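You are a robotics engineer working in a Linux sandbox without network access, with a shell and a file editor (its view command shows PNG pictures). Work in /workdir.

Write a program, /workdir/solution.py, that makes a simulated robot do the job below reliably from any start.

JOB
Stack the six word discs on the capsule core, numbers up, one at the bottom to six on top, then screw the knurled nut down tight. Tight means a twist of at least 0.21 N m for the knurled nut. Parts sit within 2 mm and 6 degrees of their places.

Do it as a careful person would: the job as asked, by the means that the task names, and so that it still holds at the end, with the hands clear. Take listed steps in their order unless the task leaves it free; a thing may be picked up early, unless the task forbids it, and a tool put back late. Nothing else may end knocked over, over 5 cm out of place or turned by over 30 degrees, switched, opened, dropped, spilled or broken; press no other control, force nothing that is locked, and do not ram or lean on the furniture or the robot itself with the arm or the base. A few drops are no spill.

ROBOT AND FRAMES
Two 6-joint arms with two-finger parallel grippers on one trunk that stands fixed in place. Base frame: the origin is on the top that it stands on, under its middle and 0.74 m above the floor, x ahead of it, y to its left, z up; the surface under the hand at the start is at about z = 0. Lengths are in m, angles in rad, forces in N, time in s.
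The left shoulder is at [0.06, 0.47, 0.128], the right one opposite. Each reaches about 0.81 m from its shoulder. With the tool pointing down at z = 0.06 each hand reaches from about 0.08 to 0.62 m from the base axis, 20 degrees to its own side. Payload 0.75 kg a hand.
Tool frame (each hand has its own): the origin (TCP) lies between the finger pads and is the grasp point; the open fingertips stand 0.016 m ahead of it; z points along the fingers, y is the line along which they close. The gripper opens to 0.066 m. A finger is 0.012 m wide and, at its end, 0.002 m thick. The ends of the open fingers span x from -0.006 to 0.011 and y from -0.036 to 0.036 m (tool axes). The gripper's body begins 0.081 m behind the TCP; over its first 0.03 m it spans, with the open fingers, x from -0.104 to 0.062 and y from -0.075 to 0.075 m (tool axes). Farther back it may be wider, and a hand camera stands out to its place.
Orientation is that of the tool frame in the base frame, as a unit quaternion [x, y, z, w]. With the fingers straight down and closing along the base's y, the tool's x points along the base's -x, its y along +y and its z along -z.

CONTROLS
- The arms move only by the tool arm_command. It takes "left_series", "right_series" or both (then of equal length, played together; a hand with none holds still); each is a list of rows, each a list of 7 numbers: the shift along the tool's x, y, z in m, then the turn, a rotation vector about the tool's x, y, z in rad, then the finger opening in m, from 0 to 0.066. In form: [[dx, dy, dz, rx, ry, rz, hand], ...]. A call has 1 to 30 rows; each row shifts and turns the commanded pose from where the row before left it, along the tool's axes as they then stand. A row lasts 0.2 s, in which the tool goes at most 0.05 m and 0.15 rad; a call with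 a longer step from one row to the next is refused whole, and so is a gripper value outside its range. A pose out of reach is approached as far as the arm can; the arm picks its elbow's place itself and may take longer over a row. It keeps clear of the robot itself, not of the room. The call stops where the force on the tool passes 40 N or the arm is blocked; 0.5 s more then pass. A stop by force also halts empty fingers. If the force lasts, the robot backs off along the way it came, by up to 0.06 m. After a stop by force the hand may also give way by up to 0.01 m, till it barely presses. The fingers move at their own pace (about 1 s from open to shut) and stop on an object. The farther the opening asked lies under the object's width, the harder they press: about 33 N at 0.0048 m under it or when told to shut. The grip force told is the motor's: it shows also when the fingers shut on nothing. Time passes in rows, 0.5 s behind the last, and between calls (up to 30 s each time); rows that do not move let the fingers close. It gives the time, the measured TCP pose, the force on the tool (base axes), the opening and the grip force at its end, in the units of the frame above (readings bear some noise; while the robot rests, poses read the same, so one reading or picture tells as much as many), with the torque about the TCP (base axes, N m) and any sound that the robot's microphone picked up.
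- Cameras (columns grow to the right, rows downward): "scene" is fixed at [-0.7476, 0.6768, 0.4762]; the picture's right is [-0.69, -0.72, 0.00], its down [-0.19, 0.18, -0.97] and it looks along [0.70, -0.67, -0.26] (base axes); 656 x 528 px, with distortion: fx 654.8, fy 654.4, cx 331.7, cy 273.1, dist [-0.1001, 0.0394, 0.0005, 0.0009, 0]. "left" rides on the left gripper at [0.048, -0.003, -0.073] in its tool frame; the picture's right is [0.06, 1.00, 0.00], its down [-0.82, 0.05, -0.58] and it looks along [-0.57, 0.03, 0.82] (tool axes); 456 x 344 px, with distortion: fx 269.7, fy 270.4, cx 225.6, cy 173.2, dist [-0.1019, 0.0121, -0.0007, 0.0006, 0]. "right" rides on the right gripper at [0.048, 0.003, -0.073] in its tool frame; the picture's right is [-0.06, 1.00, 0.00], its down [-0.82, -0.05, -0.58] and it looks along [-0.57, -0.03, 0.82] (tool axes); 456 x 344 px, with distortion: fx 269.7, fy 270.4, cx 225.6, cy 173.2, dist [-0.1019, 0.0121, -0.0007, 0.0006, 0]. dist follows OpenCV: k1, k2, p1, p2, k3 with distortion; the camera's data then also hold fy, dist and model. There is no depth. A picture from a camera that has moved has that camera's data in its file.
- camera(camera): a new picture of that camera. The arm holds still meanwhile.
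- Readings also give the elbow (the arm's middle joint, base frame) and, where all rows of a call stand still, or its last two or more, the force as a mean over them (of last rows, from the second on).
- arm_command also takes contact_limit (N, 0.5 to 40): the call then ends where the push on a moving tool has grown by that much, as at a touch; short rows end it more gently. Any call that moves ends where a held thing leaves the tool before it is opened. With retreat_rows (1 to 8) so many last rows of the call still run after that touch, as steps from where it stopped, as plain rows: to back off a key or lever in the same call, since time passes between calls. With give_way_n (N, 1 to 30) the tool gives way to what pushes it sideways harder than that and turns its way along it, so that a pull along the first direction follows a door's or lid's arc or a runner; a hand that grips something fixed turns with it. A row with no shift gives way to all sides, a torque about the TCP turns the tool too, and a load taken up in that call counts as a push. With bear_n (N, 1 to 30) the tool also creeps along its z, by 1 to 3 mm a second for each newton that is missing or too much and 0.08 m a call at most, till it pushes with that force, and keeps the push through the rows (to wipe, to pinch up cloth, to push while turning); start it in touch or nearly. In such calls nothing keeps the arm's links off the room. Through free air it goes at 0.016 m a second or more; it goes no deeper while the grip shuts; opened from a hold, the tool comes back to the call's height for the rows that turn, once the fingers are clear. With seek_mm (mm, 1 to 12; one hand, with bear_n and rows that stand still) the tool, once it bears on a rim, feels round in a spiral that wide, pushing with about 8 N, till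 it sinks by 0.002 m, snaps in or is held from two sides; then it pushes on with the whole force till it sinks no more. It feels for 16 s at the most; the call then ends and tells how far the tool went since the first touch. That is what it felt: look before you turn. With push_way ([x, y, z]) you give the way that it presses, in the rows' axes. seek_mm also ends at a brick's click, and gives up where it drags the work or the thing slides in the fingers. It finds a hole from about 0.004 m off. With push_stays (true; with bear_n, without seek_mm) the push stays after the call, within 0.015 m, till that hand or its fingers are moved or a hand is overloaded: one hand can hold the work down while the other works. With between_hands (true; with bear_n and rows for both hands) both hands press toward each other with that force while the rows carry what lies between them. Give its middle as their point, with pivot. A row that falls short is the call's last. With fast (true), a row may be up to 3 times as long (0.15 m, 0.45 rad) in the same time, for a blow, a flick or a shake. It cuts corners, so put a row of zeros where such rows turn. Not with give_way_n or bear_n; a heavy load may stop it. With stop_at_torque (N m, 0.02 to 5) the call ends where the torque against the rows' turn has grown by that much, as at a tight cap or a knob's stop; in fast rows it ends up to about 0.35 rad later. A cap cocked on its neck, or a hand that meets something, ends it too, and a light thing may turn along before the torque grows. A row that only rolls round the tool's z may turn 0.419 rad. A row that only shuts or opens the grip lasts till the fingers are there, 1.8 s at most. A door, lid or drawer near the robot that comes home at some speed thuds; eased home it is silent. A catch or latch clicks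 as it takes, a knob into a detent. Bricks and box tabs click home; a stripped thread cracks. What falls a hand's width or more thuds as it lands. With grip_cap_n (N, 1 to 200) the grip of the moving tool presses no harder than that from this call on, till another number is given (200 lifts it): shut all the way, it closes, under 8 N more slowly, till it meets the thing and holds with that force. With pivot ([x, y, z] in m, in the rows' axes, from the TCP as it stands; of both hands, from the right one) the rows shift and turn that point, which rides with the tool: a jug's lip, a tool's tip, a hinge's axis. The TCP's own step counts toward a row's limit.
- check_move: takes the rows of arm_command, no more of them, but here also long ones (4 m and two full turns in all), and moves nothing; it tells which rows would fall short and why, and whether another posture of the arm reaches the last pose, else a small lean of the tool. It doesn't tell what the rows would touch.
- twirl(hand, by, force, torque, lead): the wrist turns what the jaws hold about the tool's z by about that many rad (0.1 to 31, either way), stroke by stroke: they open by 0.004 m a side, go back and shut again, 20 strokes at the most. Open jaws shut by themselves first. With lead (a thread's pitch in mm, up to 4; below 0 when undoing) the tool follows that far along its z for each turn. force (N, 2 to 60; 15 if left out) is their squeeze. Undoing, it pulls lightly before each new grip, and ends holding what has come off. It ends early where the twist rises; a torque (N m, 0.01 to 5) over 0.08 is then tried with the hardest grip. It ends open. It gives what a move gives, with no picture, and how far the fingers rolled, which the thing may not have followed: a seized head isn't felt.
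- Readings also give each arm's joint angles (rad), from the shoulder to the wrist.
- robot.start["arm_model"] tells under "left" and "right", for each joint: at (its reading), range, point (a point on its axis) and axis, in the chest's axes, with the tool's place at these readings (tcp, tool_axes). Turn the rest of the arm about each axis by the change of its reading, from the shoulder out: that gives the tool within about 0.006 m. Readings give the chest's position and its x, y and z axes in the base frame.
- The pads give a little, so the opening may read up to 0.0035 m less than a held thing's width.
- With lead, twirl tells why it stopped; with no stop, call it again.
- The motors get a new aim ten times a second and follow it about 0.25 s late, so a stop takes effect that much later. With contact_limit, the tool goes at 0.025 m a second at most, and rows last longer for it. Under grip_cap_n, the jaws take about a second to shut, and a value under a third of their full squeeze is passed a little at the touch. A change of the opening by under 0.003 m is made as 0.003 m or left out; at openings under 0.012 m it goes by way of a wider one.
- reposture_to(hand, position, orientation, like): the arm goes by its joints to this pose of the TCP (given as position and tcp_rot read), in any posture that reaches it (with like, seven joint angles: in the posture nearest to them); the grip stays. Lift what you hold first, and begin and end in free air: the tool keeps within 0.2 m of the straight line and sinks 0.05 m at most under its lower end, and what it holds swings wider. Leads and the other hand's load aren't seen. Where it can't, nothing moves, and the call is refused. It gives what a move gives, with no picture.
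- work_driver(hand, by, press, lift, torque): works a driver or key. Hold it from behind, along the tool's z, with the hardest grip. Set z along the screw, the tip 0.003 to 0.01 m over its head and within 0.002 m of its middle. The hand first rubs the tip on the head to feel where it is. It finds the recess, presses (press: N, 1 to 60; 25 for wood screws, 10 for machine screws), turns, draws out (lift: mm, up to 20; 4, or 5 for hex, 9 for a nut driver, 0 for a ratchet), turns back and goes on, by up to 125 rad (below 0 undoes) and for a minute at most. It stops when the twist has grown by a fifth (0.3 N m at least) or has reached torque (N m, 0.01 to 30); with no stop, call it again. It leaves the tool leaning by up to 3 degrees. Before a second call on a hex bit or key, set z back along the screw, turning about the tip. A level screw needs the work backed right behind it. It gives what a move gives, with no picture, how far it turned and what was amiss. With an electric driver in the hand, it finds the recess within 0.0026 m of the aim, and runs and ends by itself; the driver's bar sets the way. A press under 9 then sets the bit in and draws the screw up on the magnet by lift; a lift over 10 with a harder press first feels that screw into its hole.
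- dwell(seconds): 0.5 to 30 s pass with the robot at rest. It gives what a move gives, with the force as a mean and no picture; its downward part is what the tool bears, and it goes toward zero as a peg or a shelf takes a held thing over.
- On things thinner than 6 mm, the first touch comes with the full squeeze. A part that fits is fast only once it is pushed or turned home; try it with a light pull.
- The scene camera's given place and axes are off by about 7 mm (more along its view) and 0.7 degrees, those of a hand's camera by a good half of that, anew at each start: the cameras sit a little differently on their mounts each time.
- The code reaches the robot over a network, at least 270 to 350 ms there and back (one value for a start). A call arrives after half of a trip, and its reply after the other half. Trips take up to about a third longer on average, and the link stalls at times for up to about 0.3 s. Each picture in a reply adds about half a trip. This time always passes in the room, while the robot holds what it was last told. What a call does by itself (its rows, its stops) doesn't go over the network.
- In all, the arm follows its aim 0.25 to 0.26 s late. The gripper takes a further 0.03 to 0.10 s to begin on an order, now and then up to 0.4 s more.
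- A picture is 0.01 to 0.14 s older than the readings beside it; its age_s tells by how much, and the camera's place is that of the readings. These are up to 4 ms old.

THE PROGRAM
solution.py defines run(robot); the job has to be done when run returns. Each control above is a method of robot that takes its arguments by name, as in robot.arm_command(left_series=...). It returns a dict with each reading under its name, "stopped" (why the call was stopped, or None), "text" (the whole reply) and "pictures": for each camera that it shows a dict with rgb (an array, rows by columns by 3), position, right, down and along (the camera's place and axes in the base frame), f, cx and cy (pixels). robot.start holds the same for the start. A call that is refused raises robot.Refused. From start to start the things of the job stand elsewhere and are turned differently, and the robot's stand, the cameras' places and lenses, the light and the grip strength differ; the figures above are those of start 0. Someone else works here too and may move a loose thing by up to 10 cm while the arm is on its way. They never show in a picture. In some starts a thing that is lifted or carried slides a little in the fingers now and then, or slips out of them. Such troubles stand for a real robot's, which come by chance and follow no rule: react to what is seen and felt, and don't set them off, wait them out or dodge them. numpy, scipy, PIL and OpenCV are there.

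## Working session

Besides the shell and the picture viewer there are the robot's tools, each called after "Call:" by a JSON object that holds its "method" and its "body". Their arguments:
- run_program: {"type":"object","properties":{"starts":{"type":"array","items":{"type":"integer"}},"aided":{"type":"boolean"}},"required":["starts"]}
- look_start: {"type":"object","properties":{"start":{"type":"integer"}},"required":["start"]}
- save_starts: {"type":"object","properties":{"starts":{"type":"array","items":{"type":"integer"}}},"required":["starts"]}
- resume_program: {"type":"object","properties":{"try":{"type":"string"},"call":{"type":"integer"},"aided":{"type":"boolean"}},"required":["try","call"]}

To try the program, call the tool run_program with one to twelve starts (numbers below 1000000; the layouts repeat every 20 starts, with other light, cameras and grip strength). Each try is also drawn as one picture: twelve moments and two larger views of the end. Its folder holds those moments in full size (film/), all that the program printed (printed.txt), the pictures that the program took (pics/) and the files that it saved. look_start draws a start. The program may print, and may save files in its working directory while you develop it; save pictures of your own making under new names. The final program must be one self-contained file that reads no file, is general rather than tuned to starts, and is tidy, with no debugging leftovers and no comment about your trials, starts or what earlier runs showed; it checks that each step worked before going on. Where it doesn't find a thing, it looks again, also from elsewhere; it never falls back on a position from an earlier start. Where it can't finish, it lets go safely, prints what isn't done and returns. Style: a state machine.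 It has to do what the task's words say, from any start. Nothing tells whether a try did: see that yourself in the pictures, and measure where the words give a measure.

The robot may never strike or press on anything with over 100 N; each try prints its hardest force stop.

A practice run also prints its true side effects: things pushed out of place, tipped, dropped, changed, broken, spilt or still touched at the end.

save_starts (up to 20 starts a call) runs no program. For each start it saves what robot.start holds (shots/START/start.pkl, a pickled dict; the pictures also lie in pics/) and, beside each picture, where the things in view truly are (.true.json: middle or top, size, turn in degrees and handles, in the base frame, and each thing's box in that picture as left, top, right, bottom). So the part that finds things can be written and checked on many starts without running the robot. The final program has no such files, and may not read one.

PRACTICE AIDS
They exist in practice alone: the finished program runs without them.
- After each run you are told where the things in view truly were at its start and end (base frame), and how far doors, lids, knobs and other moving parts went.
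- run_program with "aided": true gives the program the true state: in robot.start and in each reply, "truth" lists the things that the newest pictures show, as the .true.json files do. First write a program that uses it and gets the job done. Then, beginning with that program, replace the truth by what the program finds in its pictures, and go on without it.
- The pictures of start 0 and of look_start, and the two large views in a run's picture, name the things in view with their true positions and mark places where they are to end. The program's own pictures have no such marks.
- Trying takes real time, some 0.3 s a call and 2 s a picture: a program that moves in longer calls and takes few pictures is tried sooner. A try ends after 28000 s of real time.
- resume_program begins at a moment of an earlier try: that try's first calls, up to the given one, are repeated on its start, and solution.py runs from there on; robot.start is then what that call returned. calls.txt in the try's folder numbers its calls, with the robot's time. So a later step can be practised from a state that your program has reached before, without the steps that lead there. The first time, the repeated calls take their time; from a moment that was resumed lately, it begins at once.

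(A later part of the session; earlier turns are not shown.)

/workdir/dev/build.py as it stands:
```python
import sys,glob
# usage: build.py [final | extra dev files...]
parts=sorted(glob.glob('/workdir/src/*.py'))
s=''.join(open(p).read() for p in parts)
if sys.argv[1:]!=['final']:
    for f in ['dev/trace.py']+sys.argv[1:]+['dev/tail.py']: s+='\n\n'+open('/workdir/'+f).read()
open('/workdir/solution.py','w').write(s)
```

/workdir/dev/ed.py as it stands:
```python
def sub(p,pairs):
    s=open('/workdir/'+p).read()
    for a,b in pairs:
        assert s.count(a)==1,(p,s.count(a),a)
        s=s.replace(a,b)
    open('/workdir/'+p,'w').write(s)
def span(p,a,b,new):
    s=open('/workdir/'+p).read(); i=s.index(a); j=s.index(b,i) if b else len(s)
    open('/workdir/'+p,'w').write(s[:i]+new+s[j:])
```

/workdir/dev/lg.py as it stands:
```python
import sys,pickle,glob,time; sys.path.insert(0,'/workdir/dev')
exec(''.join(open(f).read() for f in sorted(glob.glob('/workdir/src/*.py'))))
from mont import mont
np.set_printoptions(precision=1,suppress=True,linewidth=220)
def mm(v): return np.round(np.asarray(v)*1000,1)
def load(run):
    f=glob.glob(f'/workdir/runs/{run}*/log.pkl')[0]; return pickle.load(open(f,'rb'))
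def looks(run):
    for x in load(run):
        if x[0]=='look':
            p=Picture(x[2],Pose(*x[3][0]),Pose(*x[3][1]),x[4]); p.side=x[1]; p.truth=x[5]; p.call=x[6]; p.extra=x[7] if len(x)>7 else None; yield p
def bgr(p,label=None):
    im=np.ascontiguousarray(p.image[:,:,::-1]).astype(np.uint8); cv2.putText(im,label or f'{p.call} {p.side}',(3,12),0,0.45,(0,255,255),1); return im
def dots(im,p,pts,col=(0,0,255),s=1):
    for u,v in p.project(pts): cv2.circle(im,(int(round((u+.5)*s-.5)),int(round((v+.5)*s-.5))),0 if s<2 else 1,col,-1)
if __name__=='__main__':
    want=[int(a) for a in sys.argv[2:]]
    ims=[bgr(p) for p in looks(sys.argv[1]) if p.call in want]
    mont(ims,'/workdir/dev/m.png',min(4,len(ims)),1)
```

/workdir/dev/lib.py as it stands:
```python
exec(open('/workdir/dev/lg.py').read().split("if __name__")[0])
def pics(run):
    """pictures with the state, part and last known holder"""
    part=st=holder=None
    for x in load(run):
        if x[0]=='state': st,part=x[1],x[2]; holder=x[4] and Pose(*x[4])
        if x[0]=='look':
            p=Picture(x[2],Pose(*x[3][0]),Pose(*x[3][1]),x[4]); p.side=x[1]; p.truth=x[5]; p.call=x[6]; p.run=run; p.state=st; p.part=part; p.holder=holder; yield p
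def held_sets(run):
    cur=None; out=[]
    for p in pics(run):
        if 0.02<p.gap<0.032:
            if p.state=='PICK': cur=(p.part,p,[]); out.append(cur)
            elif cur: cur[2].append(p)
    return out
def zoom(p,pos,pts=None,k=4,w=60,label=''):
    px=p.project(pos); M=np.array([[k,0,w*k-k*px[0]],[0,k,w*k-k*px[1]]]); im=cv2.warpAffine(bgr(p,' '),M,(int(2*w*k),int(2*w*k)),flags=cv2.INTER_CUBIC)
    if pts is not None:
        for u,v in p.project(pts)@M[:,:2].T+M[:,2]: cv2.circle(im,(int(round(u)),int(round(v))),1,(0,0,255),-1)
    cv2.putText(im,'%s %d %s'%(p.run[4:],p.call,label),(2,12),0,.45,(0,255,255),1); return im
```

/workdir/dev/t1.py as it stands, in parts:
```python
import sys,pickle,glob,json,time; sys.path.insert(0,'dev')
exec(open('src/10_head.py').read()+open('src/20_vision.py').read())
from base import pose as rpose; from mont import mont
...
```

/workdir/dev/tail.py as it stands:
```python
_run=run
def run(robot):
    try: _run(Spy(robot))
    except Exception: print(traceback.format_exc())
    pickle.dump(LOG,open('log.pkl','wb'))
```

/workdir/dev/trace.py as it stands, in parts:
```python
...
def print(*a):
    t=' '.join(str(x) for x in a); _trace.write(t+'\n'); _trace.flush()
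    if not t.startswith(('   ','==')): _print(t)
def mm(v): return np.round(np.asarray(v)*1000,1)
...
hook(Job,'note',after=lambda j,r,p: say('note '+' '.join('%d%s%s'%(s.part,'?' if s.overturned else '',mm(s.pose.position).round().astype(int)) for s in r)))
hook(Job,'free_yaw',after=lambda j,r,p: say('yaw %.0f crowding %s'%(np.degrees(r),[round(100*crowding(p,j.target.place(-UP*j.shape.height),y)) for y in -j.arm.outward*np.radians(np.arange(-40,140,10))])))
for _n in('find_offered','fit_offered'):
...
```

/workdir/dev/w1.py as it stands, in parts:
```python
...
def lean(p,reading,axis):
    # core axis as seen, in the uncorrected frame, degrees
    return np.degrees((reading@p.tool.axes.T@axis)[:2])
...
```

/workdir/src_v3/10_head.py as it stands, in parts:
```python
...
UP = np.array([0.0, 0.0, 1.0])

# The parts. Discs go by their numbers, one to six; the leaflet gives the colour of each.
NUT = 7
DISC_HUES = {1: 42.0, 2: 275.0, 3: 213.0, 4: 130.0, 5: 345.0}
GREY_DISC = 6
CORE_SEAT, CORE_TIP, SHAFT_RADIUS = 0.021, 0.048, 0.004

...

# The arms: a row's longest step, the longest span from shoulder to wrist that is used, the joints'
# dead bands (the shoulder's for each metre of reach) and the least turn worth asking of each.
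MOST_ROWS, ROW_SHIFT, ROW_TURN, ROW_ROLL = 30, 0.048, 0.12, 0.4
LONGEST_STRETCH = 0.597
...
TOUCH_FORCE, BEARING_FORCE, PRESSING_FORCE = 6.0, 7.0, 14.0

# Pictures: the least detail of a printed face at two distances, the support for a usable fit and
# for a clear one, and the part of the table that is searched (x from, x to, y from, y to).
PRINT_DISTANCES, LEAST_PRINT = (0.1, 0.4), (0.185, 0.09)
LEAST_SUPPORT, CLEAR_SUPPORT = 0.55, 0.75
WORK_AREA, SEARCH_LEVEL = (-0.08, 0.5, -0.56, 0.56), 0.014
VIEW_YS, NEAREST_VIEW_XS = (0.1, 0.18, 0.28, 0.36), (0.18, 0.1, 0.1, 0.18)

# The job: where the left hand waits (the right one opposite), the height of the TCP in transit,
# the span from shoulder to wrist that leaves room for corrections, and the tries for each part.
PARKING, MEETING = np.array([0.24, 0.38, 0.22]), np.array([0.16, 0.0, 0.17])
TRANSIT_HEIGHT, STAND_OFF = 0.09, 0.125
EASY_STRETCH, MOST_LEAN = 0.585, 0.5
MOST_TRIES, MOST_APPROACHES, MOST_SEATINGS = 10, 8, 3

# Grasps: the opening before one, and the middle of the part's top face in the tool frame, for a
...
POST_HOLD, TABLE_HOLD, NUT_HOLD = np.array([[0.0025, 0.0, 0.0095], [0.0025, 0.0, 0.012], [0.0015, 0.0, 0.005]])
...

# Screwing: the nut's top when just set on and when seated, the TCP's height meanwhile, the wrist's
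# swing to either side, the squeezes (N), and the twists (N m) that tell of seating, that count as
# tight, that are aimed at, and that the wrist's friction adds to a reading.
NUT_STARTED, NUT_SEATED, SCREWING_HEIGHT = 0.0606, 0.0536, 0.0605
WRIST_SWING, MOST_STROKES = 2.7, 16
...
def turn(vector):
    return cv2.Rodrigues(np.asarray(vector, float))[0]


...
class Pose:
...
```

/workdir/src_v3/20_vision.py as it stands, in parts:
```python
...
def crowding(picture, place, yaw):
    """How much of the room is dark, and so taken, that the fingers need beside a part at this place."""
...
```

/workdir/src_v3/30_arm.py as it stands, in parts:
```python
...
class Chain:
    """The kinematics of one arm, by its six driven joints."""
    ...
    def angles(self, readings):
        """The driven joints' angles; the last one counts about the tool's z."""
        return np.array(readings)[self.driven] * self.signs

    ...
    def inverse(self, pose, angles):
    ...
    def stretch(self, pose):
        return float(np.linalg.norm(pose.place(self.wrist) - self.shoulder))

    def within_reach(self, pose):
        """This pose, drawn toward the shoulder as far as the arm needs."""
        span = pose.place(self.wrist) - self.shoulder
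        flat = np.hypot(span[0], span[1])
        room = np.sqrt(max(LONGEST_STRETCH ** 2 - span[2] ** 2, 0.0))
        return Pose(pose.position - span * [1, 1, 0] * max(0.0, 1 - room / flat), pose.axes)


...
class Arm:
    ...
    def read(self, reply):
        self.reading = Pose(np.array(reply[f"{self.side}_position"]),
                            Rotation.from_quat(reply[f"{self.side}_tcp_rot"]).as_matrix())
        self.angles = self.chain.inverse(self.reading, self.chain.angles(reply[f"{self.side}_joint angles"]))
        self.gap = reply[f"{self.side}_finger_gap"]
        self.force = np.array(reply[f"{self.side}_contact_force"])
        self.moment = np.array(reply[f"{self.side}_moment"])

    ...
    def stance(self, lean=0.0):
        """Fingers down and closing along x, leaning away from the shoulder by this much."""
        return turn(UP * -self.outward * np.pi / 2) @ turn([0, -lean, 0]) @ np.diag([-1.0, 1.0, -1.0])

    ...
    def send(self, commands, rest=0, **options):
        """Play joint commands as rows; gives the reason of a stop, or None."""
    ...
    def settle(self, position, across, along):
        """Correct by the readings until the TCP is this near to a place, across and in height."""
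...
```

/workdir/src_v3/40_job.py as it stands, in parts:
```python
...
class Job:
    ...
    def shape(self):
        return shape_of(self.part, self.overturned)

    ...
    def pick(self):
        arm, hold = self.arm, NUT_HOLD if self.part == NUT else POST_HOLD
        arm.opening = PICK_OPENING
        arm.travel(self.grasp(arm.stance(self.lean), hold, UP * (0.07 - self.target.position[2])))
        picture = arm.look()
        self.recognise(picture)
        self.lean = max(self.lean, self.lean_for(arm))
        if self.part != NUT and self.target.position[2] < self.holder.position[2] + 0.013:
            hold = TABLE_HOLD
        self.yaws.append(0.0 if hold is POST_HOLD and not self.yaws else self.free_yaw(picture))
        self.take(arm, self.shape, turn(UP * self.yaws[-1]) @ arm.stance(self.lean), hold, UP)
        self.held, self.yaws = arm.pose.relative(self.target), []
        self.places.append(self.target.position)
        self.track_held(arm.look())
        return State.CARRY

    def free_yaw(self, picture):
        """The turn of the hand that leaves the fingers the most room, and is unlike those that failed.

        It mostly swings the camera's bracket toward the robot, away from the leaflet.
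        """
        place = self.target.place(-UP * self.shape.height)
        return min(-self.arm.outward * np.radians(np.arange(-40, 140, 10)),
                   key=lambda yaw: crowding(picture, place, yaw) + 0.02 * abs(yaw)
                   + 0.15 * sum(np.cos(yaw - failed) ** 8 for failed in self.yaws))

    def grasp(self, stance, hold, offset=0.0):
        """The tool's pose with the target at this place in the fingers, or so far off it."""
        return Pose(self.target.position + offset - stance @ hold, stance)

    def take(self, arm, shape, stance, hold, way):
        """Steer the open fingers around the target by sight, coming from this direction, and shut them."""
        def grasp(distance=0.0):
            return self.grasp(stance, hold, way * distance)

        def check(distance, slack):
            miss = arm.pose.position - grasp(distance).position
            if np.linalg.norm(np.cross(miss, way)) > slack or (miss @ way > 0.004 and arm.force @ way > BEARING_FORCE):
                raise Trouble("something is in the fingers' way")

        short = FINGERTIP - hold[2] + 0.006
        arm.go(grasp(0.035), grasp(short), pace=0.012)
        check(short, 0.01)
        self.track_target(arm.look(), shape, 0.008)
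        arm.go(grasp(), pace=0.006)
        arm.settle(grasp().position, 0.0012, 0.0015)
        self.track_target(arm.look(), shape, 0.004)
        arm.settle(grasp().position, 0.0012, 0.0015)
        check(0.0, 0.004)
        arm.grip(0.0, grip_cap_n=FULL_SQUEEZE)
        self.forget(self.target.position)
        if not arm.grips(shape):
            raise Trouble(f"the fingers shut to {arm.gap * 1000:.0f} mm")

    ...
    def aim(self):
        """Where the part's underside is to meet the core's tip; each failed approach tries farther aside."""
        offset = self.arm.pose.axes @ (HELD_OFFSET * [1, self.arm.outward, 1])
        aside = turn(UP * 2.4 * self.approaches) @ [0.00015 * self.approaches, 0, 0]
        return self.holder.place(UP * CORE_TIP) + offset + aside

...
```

```bash
cd /workdir && cat > dev/z2.py <<'EOF'
import sys
exec(open('/workdir/dev/lib.py').read())
L=load(sys.argv[1]); a,b=int(sys.argv[2]),int(sys.argv[3]); side=sys.argv[4]
st=L[0][1]; ch=Chain(st['arm_model'][side],np.array(st['chest position']))
for x in L:
    if x[0]=='arm_command' and a<=x[3]<=b:
        k,r=x[1],x[2]; rows=np.array(k.get(side+'_series',[[0]*7]))
        P=Pose(np.array(r[side+'_position']),Rotation.from_quat(r[side+'_tcp_rot']).as_matrix())
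        q=ch.inverse(P,ch.angles(r[side+'_joint angles']))
        print(x[3],len(rows),'shift',mm(P.axes@rows[:,:3].sum(0)),'->',mm(P.position),'q',np.round(q*1000),'str %.0f'%(ch.stretch(P)*1000),'F',np.array(r[side+'_contact_force']))
EOF
python dev/z2.py 050_start138 87 109 right; python dev/z2.py 050_start138 167 186 right
```

```text
87 18 shift [-96.  298.8 -47.9] -> [240.3 124.   68.8] q [1251.  898.  695.   81. 1301. -333.] str 587 F [1.7 6.5 2.4]
89 7 shift [ -0.6 -12.4 -21.7] -> [240.5 110.2  53.6] q [1238.  807.  922.  105. 1143. -359.] str 566 F [0.6 1.3 3.3]
91 6 shift [ -5.7   7.8 -15.2] -> [235.8 116.1  33.1] q [1248.  858.  894.  106. 1135. -352.] str 569 F [ -4.4 -11.6   0.4]
92 1 shift [ 2.2 -2.   1. ] -> [236.  116.5  33.2] q [1248.  859.  892.  106. 1133. -354.] str 570 F [-1.2 -0.7  0.8]
93 1 shift [ 2.  -2.4  0.9] -> [237.8 115.9  32.5] q [1245.  860.  892.  104. 1134. -357.] str 570 F [2.1 5.8 1. ]
94 1 shift [ 0.2 -1.8  1.5] -> [237.7 113.9  27.4] q [1245.  858.  913.  105. 1118. -362.] str 567 F [ 3.6 14.   2.2]
95 1 shift [-0.   0.1  4. ] -> [237.6 113.5  27.4] q [1244.  856.  916.  105. 1116. -366.] str 567 F [ 4.4 10.4 -1.2]
96 1 shift [0.4 0.7 4. ] -> [237.8 111.3  27.5] q [1242.  856.  914.  106. 1130. -369.] str 567 F [-0.9  2.4 -4.1]
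97 1 shift [0.2 2.9 3.9] -> [239.  114.2  37.3] q [1242.  857.  880.  107. 1157. -362.] str 571 F [-3.5 -5.7 -2.3]
98 1 shift [-1.  -0.2 -3.3] -> [239.1 114.7  37.8] q [1242.  855.  883.  107. 1152. -362.] str 571 F [ 1.1  3.1 -0.7]
99 1 shift [-1.  -0.6 -3.8] -> [239.8 116.1  37. ] q [1242.  854.  888.  104. 1137. -361.] str 570 F [3.  6.9 0.3]
101 1 shift [-2.  -3.  -2.7] -> [238.2 112.1  27.6] q [1243.  852.  924.  106. 1115. -362.] str 566 F [ 6.  14.4  0.6]
102 1 shift [-0.4  1.1  4. ] -> [236.8 111.3  28.6] q [1244.  850.  922.  106. 1124. -360.] str 566 F [-0.2 -2.7 -2.9]
103 1 shift [1.  1.9 4. ] -> [237.3 114.6  38.1] q [1245.  852.  888.  106. 1149. -359.] str 570 F [-1.5 -6.4 -1. ]
104 1 shift [ 0.5 -1.5 -3.8] -> [237.4 115.3  37.2] q [1245.  850.  896.  105. 1137. -357.] str 569 F [3.4 8.5 0.9]
105 1 shift [ 0.4 -2.2 -2.9] -> [237.  113.7  31.8] q [1245.  851.  912.  106. 1125. -358.] str 568 F [ 3.6 10.  -0.1]
106 1 shift [ 0.8 -0.5  2.5] -> [236.7 112.8  30.5] q [1245.  850.  917.  105. 1123. -358.] str 567 F [ 3.8 11.6 -1.1]
107 1 shift [1.1 0.5 3.7] -> [236.4 110.7  30.1] q [1244.  851.  914.  106. 1138. -359.] str 567 F [-0.2 -1.3 -2.8]
108 1 shift [1.4 2.5 4. ] -> [237.8 114.8  42. ] q [1244.  850.  878.  106. 1161. -359.] str 571 F [-3.  -7.5 -1.8]
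109 1 shift [0. 0. 0.] -> [239.  114.8  45. ] q [1242.  848.  872.  105. 1168. -363.] str 572 F [-0.2 -3.  -1.1]
167 14 shift [ 10.   -3.4 -22.2] -> [239.5 109.   54.8] q [ 1194.  1015.   514.   232.  1518. -1250.] str 598 F [0.1 1.5 2. ]
169 6 shift [ -9.5  -3.5 -25.8] -> [232.3 107.4  27.1] q [ 1205.  1057.   521.   231.  1511. -1242.] str 598 F [ 3.4 10.4  8.6]
170 1 shift [ 2.1 -0.8  4. ] -> [232.2 107.3  27.1] q [ 1205.  1056.   524.   231.  1510. -1242.] str 598 F [3.4 9.5 4.9]
171 1 shift [ 1.8 -1.4  4. ] -> [231.6 104.1  27.4] q [ 1204.  1050.   535.   231.  1518. -1252.] str 597 F [-2.9 -8.  -1.8]
172 1 shift [ 1.8 -1.4  4. ] -> [234.6 101.3  28. ] q [ 1198.  1053.   526.   231.  1535. -1251.] str 598 F [-3.5 -8.8 -1.6]
173 1 shift [ 0.8 -1.   4. ] -> [236.1  99.9  29.8] q [ 1194.  1049.   528.   233.  1539. -1252.] str 598 F [-3.3 -6.9 -2.3]
174 1 shift [-0.4 -0.3  3. ] -> [235.8  99.3  29.9] q [ 1195.  1050.   525.   230.  1545. -1251.] str 598 F [-3.  -4.2 -2.9]
175 1 shift [-0.2 -0.4  2.9] -> [235.8  99.2  30.3] q [ 1195.  1049.   526.   230.  1545. -1251.] str 598 F [ 2.4  6.5 -2.2]
176 1 shift [-0.1 -0.4  2.5] -> [235.7  97.9  30.9] q [ 1193.  1053.   516.   232.  1559. -1251.] str 598 F [-0.4 -2.2 -4. ]
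177 1 shift [ 0.  -0.3  1.9] -> [236.   98.   31.6] q [ 1193.  1051.   518.   232.  1557. -1250.] str 598 F [ 7.2 17.3 -1.5]
179 1 shift [-1.8  0.3  2.2] -> [235.9  98.   33.1] q [ 1193.  1042.   531.   232.  1549. -1249.] str 597 F [ 6.1 14.3 -2.2]
180 1 shift [-1.5  0.6 -0. ] -> [235.5  97.4  34.8] q [ 1193.  1043.   524.   232.  1559. -1247.] str 598 F [-0.2 -2.1 -2.9]
181 1 shift [-1.1  0.6 -1. ] -> [233.7  99.4  37.2] q [ 1197.  1047.   507.   232.  1566. -1240.] str 599 F [-1.3 -3.8 -3.2]
182 1 shift [ 0.6  0.4 -3.4] -> [233.4 100.7  38.7] q [ 1199.  1042.   511.   230.  1558. -1239.] str 598 F [ 3.2  7.2 -0.2]
183 1 shift [ 0.9  0.4 -4. ] -> [233.8 102.2  41.7] q [ 1199.  1043.   500.   232.  1561. -1241.] str 599 F [ -4.5 -12.8  -1.2]
184 1 shift [ 0.6  0.6 -4. ] -> [234.5 103.8  41.2] q [ 1199.  1041.   506.   233.  1547. -1245.] str 599 F [1.6 4.3 2.3]
185 1 shift [-0.   0.8 -4. ] -> [234.4 103.9  36.4] q [ 1200.  1045.   515.   231.  1537. -1247.] str 598 F [1.4 5.2 1.6]
186 1 shift [-0.   0.5 -2.6] -> [234.7 104.2  33.7] q [ 1199.  1053.   508.   233.  1538. -1248.] str 599 F [ -5.7 -14.3  -1.3]
```

```bash
cd /workdir && awk '/^== SEAT_NUT/{f=1} f' runs/050_start141/trace.txt | grep -E "roll q7|twists|^==|nut s|grip 0" | sed -E 's/ at \[[^]]*\]//; s/F \[[^]]*\]//' | awk '/roll q7/{printf "%s/%s ", $4, $NF; next} {print ""; print}' | grep -v '^$' | cut -c1-700
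```

```text
== SEAT_NUT part 7 [309] t 404.7 cpu 20
2.692/5.] 
== RUN_DOWN part 7 [320] t 418.2 cpu 20
-2.691/-3.] 
   [323] nut s0.95 v1.00 printed False in holder [ 0.3 -0.2 61.1]  
   [326] grip 0 gap 27.3 force 14.7
2.695/3.] 
== RUN_DOWN part 7 [327] t 435.1 cpu 21
-2.687/-3.] 
   [330] nut s0.96 v1.00 printed False in holder [ 0.3  0.4 60.6]  
   [334] grip 0 gap 27.3 force 14.6
2.699/4.] 
== RUN_DOWN part 7 [335] t 453.8 cpu 21
-2.690/0.] 
   [338] nut s0.95 v1.00 printed False in holder [ 0.1  0.5 59. ]  
   [344] grip 0 gap 27.3 force 14.2
2.686/-1.] 
== RUN_DOWN part 7 [345] t 471.7 cpu 21
-2.695/1.] 
   [348] nut s0.94 v1.00 printed False in holder [ 0.   0.1 57.3]  
   [350] grip 0 gap 27.3 force 15.2
2.689/-2.] 
== RUN_DOWN part 7 [351] t 487.0 cpu 22
-2.696/-4.] 
   [354] nut s0.95 v1.00 printed False in holder [ 0.2  0.2 57.2]  
   [355] grip 0 gap 26.9 force 14.8
2.691/-2.] 
== RUN_DOWN part 7 [356] t 501.0 cpu 22
-2.702/2.] 
   [359] nut s0.96 v1.00 printed False in holder [ 0.  -0.1 54.7]  
   [360] grip 0 gap 26.9 force 14.3
2.688/5.] 
== RUN_DOWN part 7 [361] t 513.8 cpu 22
-2.684/-4.] 
   [364] nut s0.93 v1.00 printed False in holder [ 0.6  1.2 55.6]  
   [365] grip 0 gap 27.3 force 14.4
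-1.311/-8.] 
== TIGHTEN part 7 [366] t 524.5 cpu 23
-2.701/4.] 
   [369] nut s0.94 v1.00 printed False in holder [ 0.6  1.  55.6]  
   [372] grip 0 gap 27.3 force 22.0
-2.680/-1.] -2.651/-1.] -2.632/14.] -2.612/19.] -2.582/17.] -2.554/14.] -2.520/19.] -2.491/18.] -2.456/14.] -2.421/12.] -2.393/12.] -2.365/10.] -2.328/1.] -2.302/8.] -2.278/10.] -2.253/17.] -2.223/24.] -2.196/22.] -2.173/29.] -2.143/20.] -2.112/26.] -2.080/23.] -2.055/27.] -2.024/22.] -1.986/19.] -1.958/27.] -1.919/19.] -1.887/13.] 
   [400] twists [20.]
== TIGHTEN part 7 [400] t 572.6 cpu 23
-2.697/4.] 
   [403] nut s0.95 v1.00 printed False in holder [ 1.1  1.  55.8]  
   [406] grip 0 gap 26.6 force 21.7
-2.677/12.] -2.655/16.] -2.628/19.] -2.603/28.] -2.571/23.] -2.539/22.] -2.520/27.] -2.486/27.] -2.453/30.] -2.425/28.] -2.376/10.] -2.339/7.] -2.318/12.] 
   [419] twists [20. 24.]
== TIGHTEN part 7 [419] t 598.7 cpu 23
-2.686/1.] 
   [422] nut s0.93 v1.00 printed False in holder [ 1.3  0.7 55.8]  
   [427] grip 0 gap 26.6 force 21.7
-2.684/9.] -2.653/12.] -2.631/17.] -2.607/17.] -2.572/14.] -2.546/23.] -2.519/21.] -2.493/26.] -2.465/26.] -2.428/25.] -2.386/4.] -2.346/5.] -2.324/8.] -2.296/6.] 
   [441] twists [20. 24. 21.]
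== TIGHTEN part 7 [441] t 628.0 cpu 24
-2.693/0.] 
   [444] nut s0.96 v1.00 printed False in holder [ 1.   0.9 55.4]  
   [446] grip 0 gap 26.6 force 22.3
-2.671/11.] -2.647/11.] -2.617/15.] -2.590/18.] -2.565/24.] -2.539/23.] -2.508/28.] -2.483/32.] -2.455/30.] -2.431/31.] -2.385/27.] -2.363/29.] -2.330/29.] -2.281/11.] -2.252/11.] -2.230/15.] -2.195/12.] 
   [464] twists [20. 24. 21. 26.]
== INSPECT part 7 [464] t 660.3 cpu 24
   [466] nut s0.93 v1.00 printed False in holder [-1.2 -3.1 58.2]  
== FINISH part 7 [466] t 665.7 cpu 25
```

```bash
cd /workdir && cat > /tmp/e.py <<'EOF'
exec(open('dev/ed.py').read())
sub('src/40_job.py',[
("""        self.yaws.append(0.0 if hold is POST_HOLD and not self.yaws else self.free_yaw(picture))
""","""        self.yaws.append(0.0 if hold is POST_HOLD and not self.yaws else self.free_yaw(picture, hold))
"""),
('''    def free_yaw(self, picture):
        """The turn of the hand that leaves the fingers the most room, and is unlike those that failed.

        It mostly swings the camera's bracket toward the robot, away from the leaflet.
        """
        place = self.target.place(-UP * self.shape.height)
        return min(-self.arm.outward * np.radians(np.arange(-40, 140, 10)),
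                   key=lambda yaw: crowding(picture, place, yaw) + 0.02 * abs(yaw)
                   + 0.15 * sum(np.cos(yaw - failed) ** 8 for failed in self.yaws))
''','''    def free_yaw(self, picture, hold):
        """The turn of the hand that is within reach, leaves the fingers the most room and is unlike those that failed.

        It mostly swings the camera's bracket toward the robot, away from the leaflet.
        """
        arm, place = self.arm, self.target.place(-UP * self.shape.height)

        def cost(yaw):
            stretch = arm.chain.stretch(self.grasp(turn(UP * yaw) @ arm.stance(self.lean), hold, UP * 0.02))
            return (crowding(picture, place, yaw) + 0.02 * abs(yaw) + 50 * max(0.0, stretch - EASY_STRETCH)
                    + 0.15 * sum(np.cos(yaw - failed) ** 8 for failed in self.yaws))

        return min(-arm.outward * np.radians(np.arange(-40, 140, 10)), key=cost)
'''),
('''        arm.settle(grasp().position, 0.0012, 0.0015)
        check(0.0, 0.004)
''','''        if not arm.settle(grasp().position, 0.0012, 0.0015):
            arm.settle(grasp().position, 0.003, 0.0025)
        check(0.0, 0.004)
'''),
])
EOF
python /tmp/e.py; sed -i "s/hook(Job,'free_yaw',after=lambda j,r,p: /hook(Job,'free_yaw',after=lambda j,r,p,h: /" dev/trace.py
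grep -h "settle" runs/050*/trace.txt runs/041*/trace.txt | awk '{print $3}' | sort | uniq -c
for d in runs/041* runs/050*; do grep -B1 "grip 0 gap" $d/trace.txt | grep "settle False" | sed "s|^|$d|"; done
```

```text
     45 False
    759 True
runs/041_start116   [283] settle False miss [ 1.2 -0.   0.8] F [4.5 6.5 9.2]
runs/041_start125   [256] settle False miss [3.3 1.7 2. ] F [ 0.5 -0.5  2.7]
runs/050_start130   [264] settle False miss [-0.4  0.3 -0.7] F [1.7 2.6 0.8]
runs/050_start132   [82] settle False miss [-0.1  0.2  2.1] F [-1.5 -8.2 -1.3]
runs/050_start133   [237] settle False miss [-0.1  1.8 -5. ] F [-0.6  4.3 -1.8]
runs/050_start137   [74] settle False miss [-1.  -0.1 -2.8] F [0.4 4.3 1.2]
runs/050_start138   [108] settle False miss [0.  1.7 7.8] F [-3.  -7.5 -1.8]
runs/050_start138   [371] settle False miss [-0.8  1.5  2.1] F [-0.4 -0.6 -0.4]
runs/050_start139   [32] settle False miss [0.7 1.7 2.3] F [0.8 5.1 1. ]
runs/050_start139   [245] settle False miss [ 0.4  0.8 -0.2] F [4.3 3.4 0. ]
runs/050_start140   [161] settle False miss [0.7 1.5 4.1] F [1.4 7.1 1.5]
runs/050_start140   [206] settle False miss [0.3 2.3 4.5] F [-0.7  4.7  1.2]
runs/050_start140   [256] settle False miss [-0.5 -0.2 -3. ] F [1.7 9.1 0.6]
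```

```bash
cd /workdir && for d in runs/02[4-7]* runs/041* runs/050*; do grep -v "^   \|^==\|^Done" $d/trace.txt | cut -c1-110 | sed "s|^|${d#runs/} |"; done; cat runs/050_start130/printed.txt; ls runs/050_start130; tail -5 runs/050_start130/calls.txt
```

```text
024_start56 THREAD_DISC, disc 5: it catches on the core's tip
025_start60 PLAN {1: 0.8, 2: 0.6, 3: 0.8, 4: 1.0, 5: 1.0, 6: 0.6, 7: 0.3}
025_start60 DROP of 1 at [ 177.7 -141.9   92.2] call 30
025_start60 CARRY, disc 1: the held thing left the tool
025_start60 DROP of 2 at [183.6 -68.4  91.4] call 85
025_start60 CARRY, disc 2: the held thing left the tool
025_start60 DROP of 3 at [168.3 -77.   93.5] call 143
025_start60 CARRY, disc 3: the held thing left the tool
025_start60 PICK, disc 3: it does not show between the fingers
025_start60 CARRY, disc 3: it does not show between the fingers
025_start60 PICK, disc 3: stopped in row 1 (right hand): the force on the tool passed its limit at 44 N (the readings are 
025_start60 PICK, disc 3: the fingers shut to 35 mm
025_start60 DROP of 4 at [ 181.  -147.4   91. ] call 265
025_start60 CARRY, disc 4: the held thing left the tool
025_start60 FIND_PART, disc 4: it is nowhere to be seen
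025_start60 FIND_PART, disc 4: it is nowhere to be seen
025_start60 FIND_PART, disc 4: it is nowhere to be seen
025_start60 FIND_PART, disc 4: it is nowhere to be seen
025_start60 FIND_PART, disc 4: it is nowhere to be seen
025_start60 FIND_PART, disc 4: it is nowhere to be seen
025_start60 FIND_PART, disc 4: it is nowhere to be seen
025_start60 FIND_PART, disc 4: it is nowhere to be seen
025_start60 FIND_PART, disc 4: it is nowhere to be seen
025_start60 Not done: stacking disc 4, stacking disc 5, stacking disc 6, screwing the knurled nut down tight
025_start62 PLAN {1: 0.4, 2: 0.5, 3: 0.8, 4: 0.3, 5: 0.7, 6: 0.8, 7: 0.8}
025_start62 DROP of 1 at [125.7 150.9  90.2] call 28
025_start62 CARRY, disc 1: the held thing left the tool
025_start62 DROP of 2 at [152.7 126.3  92.5] call 82
025_start62 CARRY, disc 2: the held thing left the tool
025_start62 DROP of 3 at [159.6  72.1  86.8] call 142
025_start62 CARRY, disc 3: the held thing left the tool
025_start62 DROP of 4 at [153.9 246.3  89.1] call 202
025_start62 CARRY, disc 4: the held thing left the tool
025_start62 DROP of 5 at [171.1  18.2  91.8] call 256
025_start62 CARRY, disc 5: the held thing left the tool
025_start62 DROP of 6 at [176.1   6.2  87.9] call 315
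025_start62 CARRY, disc 6: the held thing left the tool
025_start62 FIND_PART, disc 6: it is nowhere to be seen
025_start62 FIND_PART, disc 6: it is nowhere to be seen
025_start62 FIND_PART, disc 6: it is nowhere to be seen
025_start62 FIND_PART, disc 6: it is nowhere to be seen
025_start62 FIND_PART, disc 6: it is nowhere to be seen
025_start62 FIND_PART, disc 6: it is nowhere to be seen
025_start62 FIND_PART, disc 6: it is nowhere to be seen
025_start62 FIND_PART, disc 6: it is nowhere to be seen
025_start62 FIND_PART, disc 6: it is nowhere to be seen
025_start62 Not done: stacking disc 6, screwing the knurled nut down tight
025_start63 PLAN {1: 0.3, 2: 1.0, 3: 0.6, 4: 0.5, 5: 0.4, 6: 1.0, 7: 0.7}
025_start63 DROP of 1 at [226.1 236.7  92.6] call 26
025_start63 CARRY, disc 1: the held thing left the tool
025_start63 DROP of 2 at [236.9  45.4  85.3] call 80
025_start63 CARRY, disc 2: the held thing left the tool
025_start63 PICK, disc 2: it shows no number
025_start63 PICK, disc 2: it shows no number
025_start63 PICK, disc 2: it shows no number
025_start63 PICK, disc 2: it shows no number
025_start63 PICK, disc 2: it shows no number
025_start63 PICK, disc 2: it shows no number
025_start63 PICK, disc 2: it shows no number
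025_start63 PICK, disc 2: it shows no number
025_start63 PICK, disc 2: it shows no number
025_start63 Not done: stacking disc 2, stacking disc 3, stacking disc 4, stacking disc 5, stacking disc 6, screwing the kn
025_start64 PLAN {1: 0.7, 2: 1.0, 3: 0.8, 4: 0.5, 5: 0.3, 6: 0.3, 7: 0.5}
025_start64 DROP of 1 at [272.1 -55.4  94.4] call 27
025_start64 CARRY, disc 1: the held thing left the tool
025_start64 DROP of 2 at [291.7 -98.9  84.3] call 84
025_start64 CARRY, disc 2: the held thing left the tool
025_start64 PICK, disc 2: it shows no number
025_start64 PICK, disc 2: it shows no number
025_start64 PICK, disc 2: it shows no number
025_start64 PICK, disc 2: it shows no number
025_start64 PICK, disc 2: it shows no number
025_start64 PICK, disc 2: it shows no number
025_start64 PICK, disc 2: it shows no number
025_start64 PICK, disc 2: it shows no number
025_start64 PICK, disc 2: it shows no number
025_start64 Not done: stacking disc 2, stacking disc 3, stacking disc 4, stacking disc 5, stacking disc 6, screwing the kn
026_start101 CARRY, the knurled nut: stopped in row 7 (right hand): the held thing left the tool; the commanded pose is now
026_start101 RUN_DOWN, the knurled nut: it does not show on the core
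026_start105 PICK, the knurled nut: it does not show under the fingers
026_start106 PICK, the knurled nut: it does not show under the fingers
026_start107 PICK, the knurled nut: it does not show under the fingers
027_start113 FIND_PART, disc 2: it is nowhere to be seen
027_start114 RUN_DOWN, the knurled nut: it does not show on the core
027_start114 FIND_PART, the knurled nut: it is nowhere to be seen
027_start114 FIND_PART, the knurled nut: it is nowhere to be seen
027_start114 FIND_PART, the knurled nut: it is nowhere to be seen
027_start114 PICK, the knurled nut: it does not show where it was seen before
027_start114 FIND_PART, the knurled nut: it is nowhere to be seen
027_start114 FIND_PART, the knurled nut: it is nowhere to be seen
027_start114 PICK, the knurled nut: it does not show where it was seen before
027_start114 FIND_PART, the knurled nut: it is nowhere to be seen
027_start114 PICK, the knurled nut: it does not show where it was seen before
027_start114 Not done: screwing the knurled nut down tight
027_start116 PICK, disc 5: it does not show where it was seen before
027_start116 RUN_DOWN, the knurled nut: it does not show on the core
027_start116 PICK, the knurled nut: it does not show where it was seen before
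027_start116 PICK, the knurled nut: it does not show where it was seen before
027_start116 FIND_PART, the knurled nut: it is nowhere to be seen
027_start118 CARRY, disc 3: stopped in row 3 (right hand): the held thing left the tool; the commanded pose is now the meas
041_start114 FIND_PART, the knurled nut: it is nowhere to be seen
041_start116 THREAD_DISC, disc 6: it catches on the core's tip
041_start116 RUN_DOWN, the knurled nut: it does not show on the core
041_start116 FIND_PART, the knurled nut: it is nowhere to be seen
041_start116 FIND_PART, the knurled nut: it is nowhere to be seen
041_start116 FIND_PART, the knurled nut: it is nowhere to be seen
041_start116 FIND_PART, the knurled nut: it is nowhere to be seen
041_start116 FIND_PART, the knurled nut: it is nowhere to be seen
041_start116 FIND_PART, the knurled nut: it is nowhere to be seen
041_start116 FIND_PART, the knurled nut: it is nowhere to be seen
041_start116 FIND_PART, the knurled nut: it is nowhere to be seen
041_start116 FIND_PART, the knurled nut: it is nowhere to be seen
041_start116 Not done: screwing the knurled nut down tight
041_start126 RUN_DOWN, the knurled nut: the fingers do not come to rest around it
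050_start136 PICK, the knurled nut: it does not show under the fingers
050_start138 PICK, disc 3: the fingers shut to 0 mm
050_start138 PICK, disc 3: something is in the fingers' way
050_start138 PICK, disc 3: something is in the fingers' way
050_start138 PICK, disc 3: something is in the fingers' way
050_start138 PICK, disc 3: something is in the fingers' way
Done: six discs are stacked and the nut has taken a twist of about 0.32 N m.
calls.txt
film
film.png
log.pkl
pics
printed.txt
solution.py
trace.txt
373 561.3 s arm_command
374 567.4 s arm_command
375 567.7 s camera
376 569.2 s arm_command
377 573.1 s arm_command
```

```bash
cd /workdir && python dev/build.py final && awk 'length>120{print FILENAME": "FNR": "length": "$0}' src/*.py; python -m pyflakes solution.py 2>&1 | head; python - <<'EOF'
import re
s=open('/workdir/solution.py').read()
names=set(re.findall(r'\b[A-Z][A-Z_]{2,}\b',s))|set(re.findall(r'def (\w+)',s))
for n in sorted(names):
    if len(re.findall(r'\b'+n+r'\b',s))<2: print('once:',n)
EOF
```

```text
src/20_vision.py: 43: 126:         values = cv2.remap(self.crisp if crisp else self.image, grid, None, cv2.INTER_LINEAR, borderMode=cv2.BORDER_REPLICATE)
src/30_arm.py: 225: 129:         stop = self.send([self.chain.inverse(self.chain.within_reach(Pose(aim.position + shift * share, aim.axes)), self.command)
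src/40_job.py: 134: 121:         return [(arm, np.array([np.clip(point[0], np.interp(y, VIEW_YS, NEAREST_VIEW_XS), 0.26), y * arm.outward, 0.17]))
python3.13: No module named pyflakes
once: BORDER_REPLICATE
once: INTER_LINEAR
```

```bash
cd /workdir && cat > /tmp/e.py <<'EOF'
exec(open('dev/ed.py').read())
sub('src/20_vision.py',[
("""        values = cv2.remap(self.crisp if crisp else self.image, grid, None, cv2.INTER_LINEAR, borderMode=cv2.BORDER_REPLICATE)
""","""        source = self.crisp if crisp else self.image
        values = cv2.remap(source, grid, None, cv2.INTER_LINEAR, borderMode=cv2.BORDER_REPLICATE)
"""),
])
sub('src/30_arm.py',[
("""        stop = self.send([self.chain.inverse(self.chain.within_reach(Pose(aim.position + shift * share, aim.axes)), self.command)
                          for share in np.arange(1, rows + 1) / rows])
""","""        poses = [Pose(aim.position + shift * share, aim.axes) for share in np.arange(1, rows + 1) / rows]
        stop = self.send([self.chain.inverse(self.chain.within_reach(pose), self.command) for pose in poses])
"""),
])
sub('src/40_job.py',[
("""        return [(arm, np.array([np.clip(point[0], np.interp(y, VIEW_YS, NEAREST_VIEW_XS), 0.26), y * arm.outward, 0.17]))
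                for y in min(point[1] * arm.outward, 0.44) + np.array([0.07, 0.0])]
""","""        ys = min(point[1] * arm.outward, 0.44) + np.array([0.07, 0.0])
        xs = np.clip(point[0], np.interp(ys, VIEW_YS, NEAREST_VIEW_XS), 0.26)
        return [(arm, np.array([x, y * arm.outward, 0.17])) for x, y in zip(xs, ys)]
"""),
("""            if np.linalg.norm(np.cross(miss, way)) > slack or (miss @ way > 0.004 and arm.force @ way > BEARING_FORCE):
""","""            bearing = arm.force @ way > BEARING_FORCE
            if np.linalg.norm(np.cross(miss, way)) > slack or miss @ way > (0.004 if bearing else 2 * slack):
"""),
])
sub('src/10_head.py',[
("""# Pictures: the least detail of a printed face at two distances, the support for a usable fit and
# for a clear one, and the part of the table that is searched (x from, x to, y from, y to).
PRINT_DISTANCES, LEAST_PRINT = (0.1, 0.4), (0.185, 0.09)
LEAST_SUPPORT, CLEAR_SUPPORT = 0.55, 0.75
WORK_AREA, SEARCH_LEVEL = (-0.08, 0.5, -0.56, 0.56), 0.014
VIEW_YS, NEAREST_VIEW_XS = (0.1, 0.18, 0.28, 0.36), (0.18, 0.1, 0.1, 0.18)

# The job: where the left hand waits (the right one opposite), the height of the TCP in transit,
# the span from shoulder to wrist that leaves room for corrections, and the tries for each part.
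PARKING, MEETING = np.array([0.24, 0.38, 0.22]), np.array([0.16, 0.0, 0.17])
TRANSIT_HEIGHT, STAND_OFF = 0.09, 0.125
EASY_STRETCH, MOST_LEAN = 0.585, 0.5
MOST_TRIES, MOST_APPROACHES, MOST_SEATINGS = 10, 8, 3
""","""# Pictures: the least detail of a printed face at two distances, and the support for a usable fit
# and for a clear one.
PRINT_DISTANCES, LEAST_PRINT = (0.1, 0.4), (0.185, 0.09)
LEAST_SUPPORT, CLEAR_SUPPORT = 0.55, 0.75

# Searching: the part of the table that is searched (x from, x to, y from, y to), the height at which
# parts are looked for, and the least x of a viewpoint that is clear of the robot, by its y.
WORK_AREA, SEARCH_LEVEL = (-0.08, 0.5, -0.56, 0.56), 0.014
VIEW_YS, NEAREST_VIEW_XS = (0.1, 0.18, 0.28, 0.36), (0.18, 0.1, 0.1, 0.18)

# Moving: where the left hand waits (the right one opposite), the height of the TCP in transit, where
# the hands meet to turn a part over and how far each keeps off before, the span from shoulder to
# wrist that leaves room for corrections, and the tool's greatest lean.
PARKING, TRANSIT_HEIGHT = np.array([0.24, 0.38, 0.22]), 0.09
MEETING, STAND_OFF = np.array([0.16, 0.0, 0.17]), 0.125
EASY_STRETCH, MOST_LEAN = 0.585, 0.5

# The most tries at one part, approaches to the core's tip in one try, and starts of the nut's thread.
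MOST_TRIES, MOST_APPROACHES, MOST_SEATINGS = 10, 8, 3
"""),
("""# The arms: a row's longest step, the longest span from shoulder to wrist that is used, the joints'
# dead bands (the shoulder's for each metre of reach) and the least turn worth asking of each.
""","""# The arms: the most rows of a call and a row's longest steps, the longest span from shoulder to wrist
# that is used, the joints' dead bands (the shoulder's for each metre of reach), the least turn worth
# asking of each, and the upward forces (N) that tell of contact, from light to firm.
"""),
("""# The parts. Discs go by their numbers, one to six; the leaflet gives the colour of each.
NUT = 7
DISC_HUES = {1: 42.0, 2: 275.0, 3: 213.0, 4: 130.0, 5: 345.0}
GREY_DISC = 6
CORE_SEAT""","""# The parts. Discs go by their numbers, one to six; the leaflet gives the colour of each (hues in degrees).
NUT = 7
DISC_HUES = {1: 42.0, 2: 275.0, 3: 213.0, 4: 130.0, 5: 345.0}
GREY_DISC = 6

# The core: the heights of its seat and its tip over the table, and the radius of its shaft.
CORE_SEAT"""),
("""# Screwing: the nut's top when just set on and when seated, the TCP's height meanwhile, the wrist's
# swing to either side, the squeezes (N), and the twists (N m) that tell of seating, that count as
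# tight, that are aimed at, and that the wrist's friction adds to a reading.
""","""# Screwing: the nut's top when just set on and when seated, the TCP's height meanwhile, the wrist's
# swing to either side, the most strokes, the squeezes (N), and the twists (N m) that tell of seating,
# that count as tight, that are aimed at, and that the wrist's friction adds to a reading.
"""),
])
s=open('src/10_head.py').read().rstrip('\n')+'\n\n'; open('src/10_head.py','w').write(s)
EOF
python /tmp/e.py; python dev/build.py final; awk 'length>120' solution.py; python - <<'EOF'
import re
s=open('/workdir/solution.py').read()
for m in re.finditer(r'\n{4,}',s): print('blank',s[:m.start()].count('\n')+1)
for m in re.finditer(r'# -{20,}.*',s): print(repr(s[m.start()-6:m.start()]),m.group()[-30:])
EOF
sed -n 1,80p solution.py
```

```text
'.05\n\n\n' --------------------- geometry
't}"\n\n\n' --------------------- pictures
'le)\n\n\n' ------- what the pictures show
'ng]\n\n\n' --------------------- the arms
'002\n\n\n' ---------------------- the job
'\n\n    ' --------------- finding things
'\n\n    ' -------------- fetching a part
'\n\n    ' ---------------------- the nut
'\n\n    ' ---------- checks and troubles
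"""Stack the six word discs on the capsule core, then screw the knurled nut down tight.

The hand cameras find every part by fitting its outline. Each grasp and each placement is
measured against the fingers in the same picture, so errors of the arm's readings drop out.
Lengths are in metres and angles in radians.
"""
from copy import copy
from dataclasses import dataclass
from enum import Enum, auto

import cv2
import numpy as np
from scipy.spatial.transform import Rotation

UP = np.array([0.0, 0.0, 1.0])

# The parts. Discs go by their numbers, one to six; the leaflet gives the colour of each (hues in degrees).
NUT = 7
DISC_HUES = {1: 42.0, 2: 275.0, 3: 213.0, 4: 130.0, 5: 345.0}
GREY_DISC = 6

# The core: the heights of its seat and its tip over the table, and the radius of its shaft.
CORE_SEAT, CORE_TIP, SHAFT_RADIUS = 0.021, 0.048, 0.004

# The gripper: widest opening, fingertips ahead of the TCP, and the outline of a fingertip
# as (x, y beyond the pad's face, z) in the tool frame.
WIDE_OPEN = 0.066
FINGERTIP = 0.016
FINGER_OUTLINE = np.array([[0.0099, 0.0053, 0.008], [0.0088, 0.0001, 0.016],
                           [-0.0016, 0.0001, 0.016], [-0.0038, 0.0001, 0.0038]])

# The arms: the most rows of a call and a row's longest steps, the longest span from shoulder to wrist
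# that is used, the joints' dead bands (the shoulder's for each metre of reach), the least turn worth
# asking of each, and the upward forces (N) that tell of contact, from light to firm.
MOST_ROWS, ROW_SHIFT, ROW_TURN, ROW_ROLL = 30, 0.048, 0.12, 0.4
LONGEST_STRETCH = 0.597
DEAD_BANDS = np.array([0.0062, 0.056, 0.013, 0.010, 0.009, 0.008])
LEAST_TURNS = np.array([0.001, 0.002, 0.003, 0.005, 0.005, 0.01])
TOUCH_FORCE, BEARING_FORCE, PRESSING_FORCE = 6.0, 7.0, 14.0

# Pictures: the least detail of a printed face at two distances, and the support for a usable fit
# and for a clear one.
PRINT_DISTANCES, LEAST_PRINT = (0.1, 0.4), (0.185, 0.09)
LEAST_SUPPORT, CLEAR_SUPPORT = 0.55, 0.75

# Searching: the part of the table that is searched (x from, x to, y from, y to), the height at which
# parts are looked for, and the least x of a viewpoint that is clear of the robot, by its y.
WORK_AREA, SEARCH_LEVEL = (-0.08, 0.5, -0.56, 0.56), 0.014
VIEW_YS, NEAREST_VIEW_XS = (0.1, 0.18, 0.28, 0.36), (0.18, 0.1, 0.1, 0.18)

# Moving: where the left hand waits (the right one opposite), the height of the TCP in transit, where
# the hands meet to turn a part over and how far each keeps off before, the span from shoulder to
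# wrist that leaves room for corrections, and the tool's greatest lean.
PARKING, TRANSIT_HEIGHT = np.array([0.24, 0.38, 0.22]), 0.09
MEETING, STAND_OFF = np.array([0.16, 0.0, 0.17]), 0.125
EASY_STRETCH, MOST_LEAN = 0.585, 0.5

# The most tries at one part, approaches to the core's tip in one try, and starts of the nut's thread.
MOST_TRIES, MOST_APPROACHES, MOST_SEATINGS = 10, 8, 3

# Grasps: the opening before one, and the middle of the part's top face in the tool frame, for a
# disc on its post, a disc flat on the table and the nut. A held part looks nearer to the camera than
# it is, by this much in the left tool's frame.
PICK_OPENING = 0.048
POST_HOLD, TABLE_HOLD, NUT_HOLD = np.array([[0.0025, 0.0, 0.0095], [0.0025, 0.0, 0.012], [0.0015, 0.0, 0.005]])
HELD_OFFSET = np.array([0.0009, -0.00015, 0.0])

# Screwing: the nut's top when just set on and when seated, the TCP's height meanwhile, the wrist's
# swing to either side, the most strokes, the squeezes (N), and the twists (N m) that tell of seating,
# that count as tight, that are aimed at, and that the wrist's friction adds to a reading.
NUT_STARTED, NUT_SEATED, SCREWING_HEIGHT = 0.0606, 0.0536, 0.0605
WRIST_SWING, MOST_STROKES = 2.7, 16
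LIGHT_SQUEEZE, FULL_SQUEEZE = 15, 200
SEATING_TWIST, TIGHT_TWIST, AIMED_TWIST, WRIST_FRICTION = 0.08, 0.21, 0.3, 0.05


# ---------------------------------------------------------------- geometry

def turn(vector):
    return cv2.Rodrigues(np.asarray(vector, float))[0]
```

```bash
cd /workdir && python dev/build.py && python -c "import ast;ast.parse(open('solution.py').read())"
```

```text
(no output)
```

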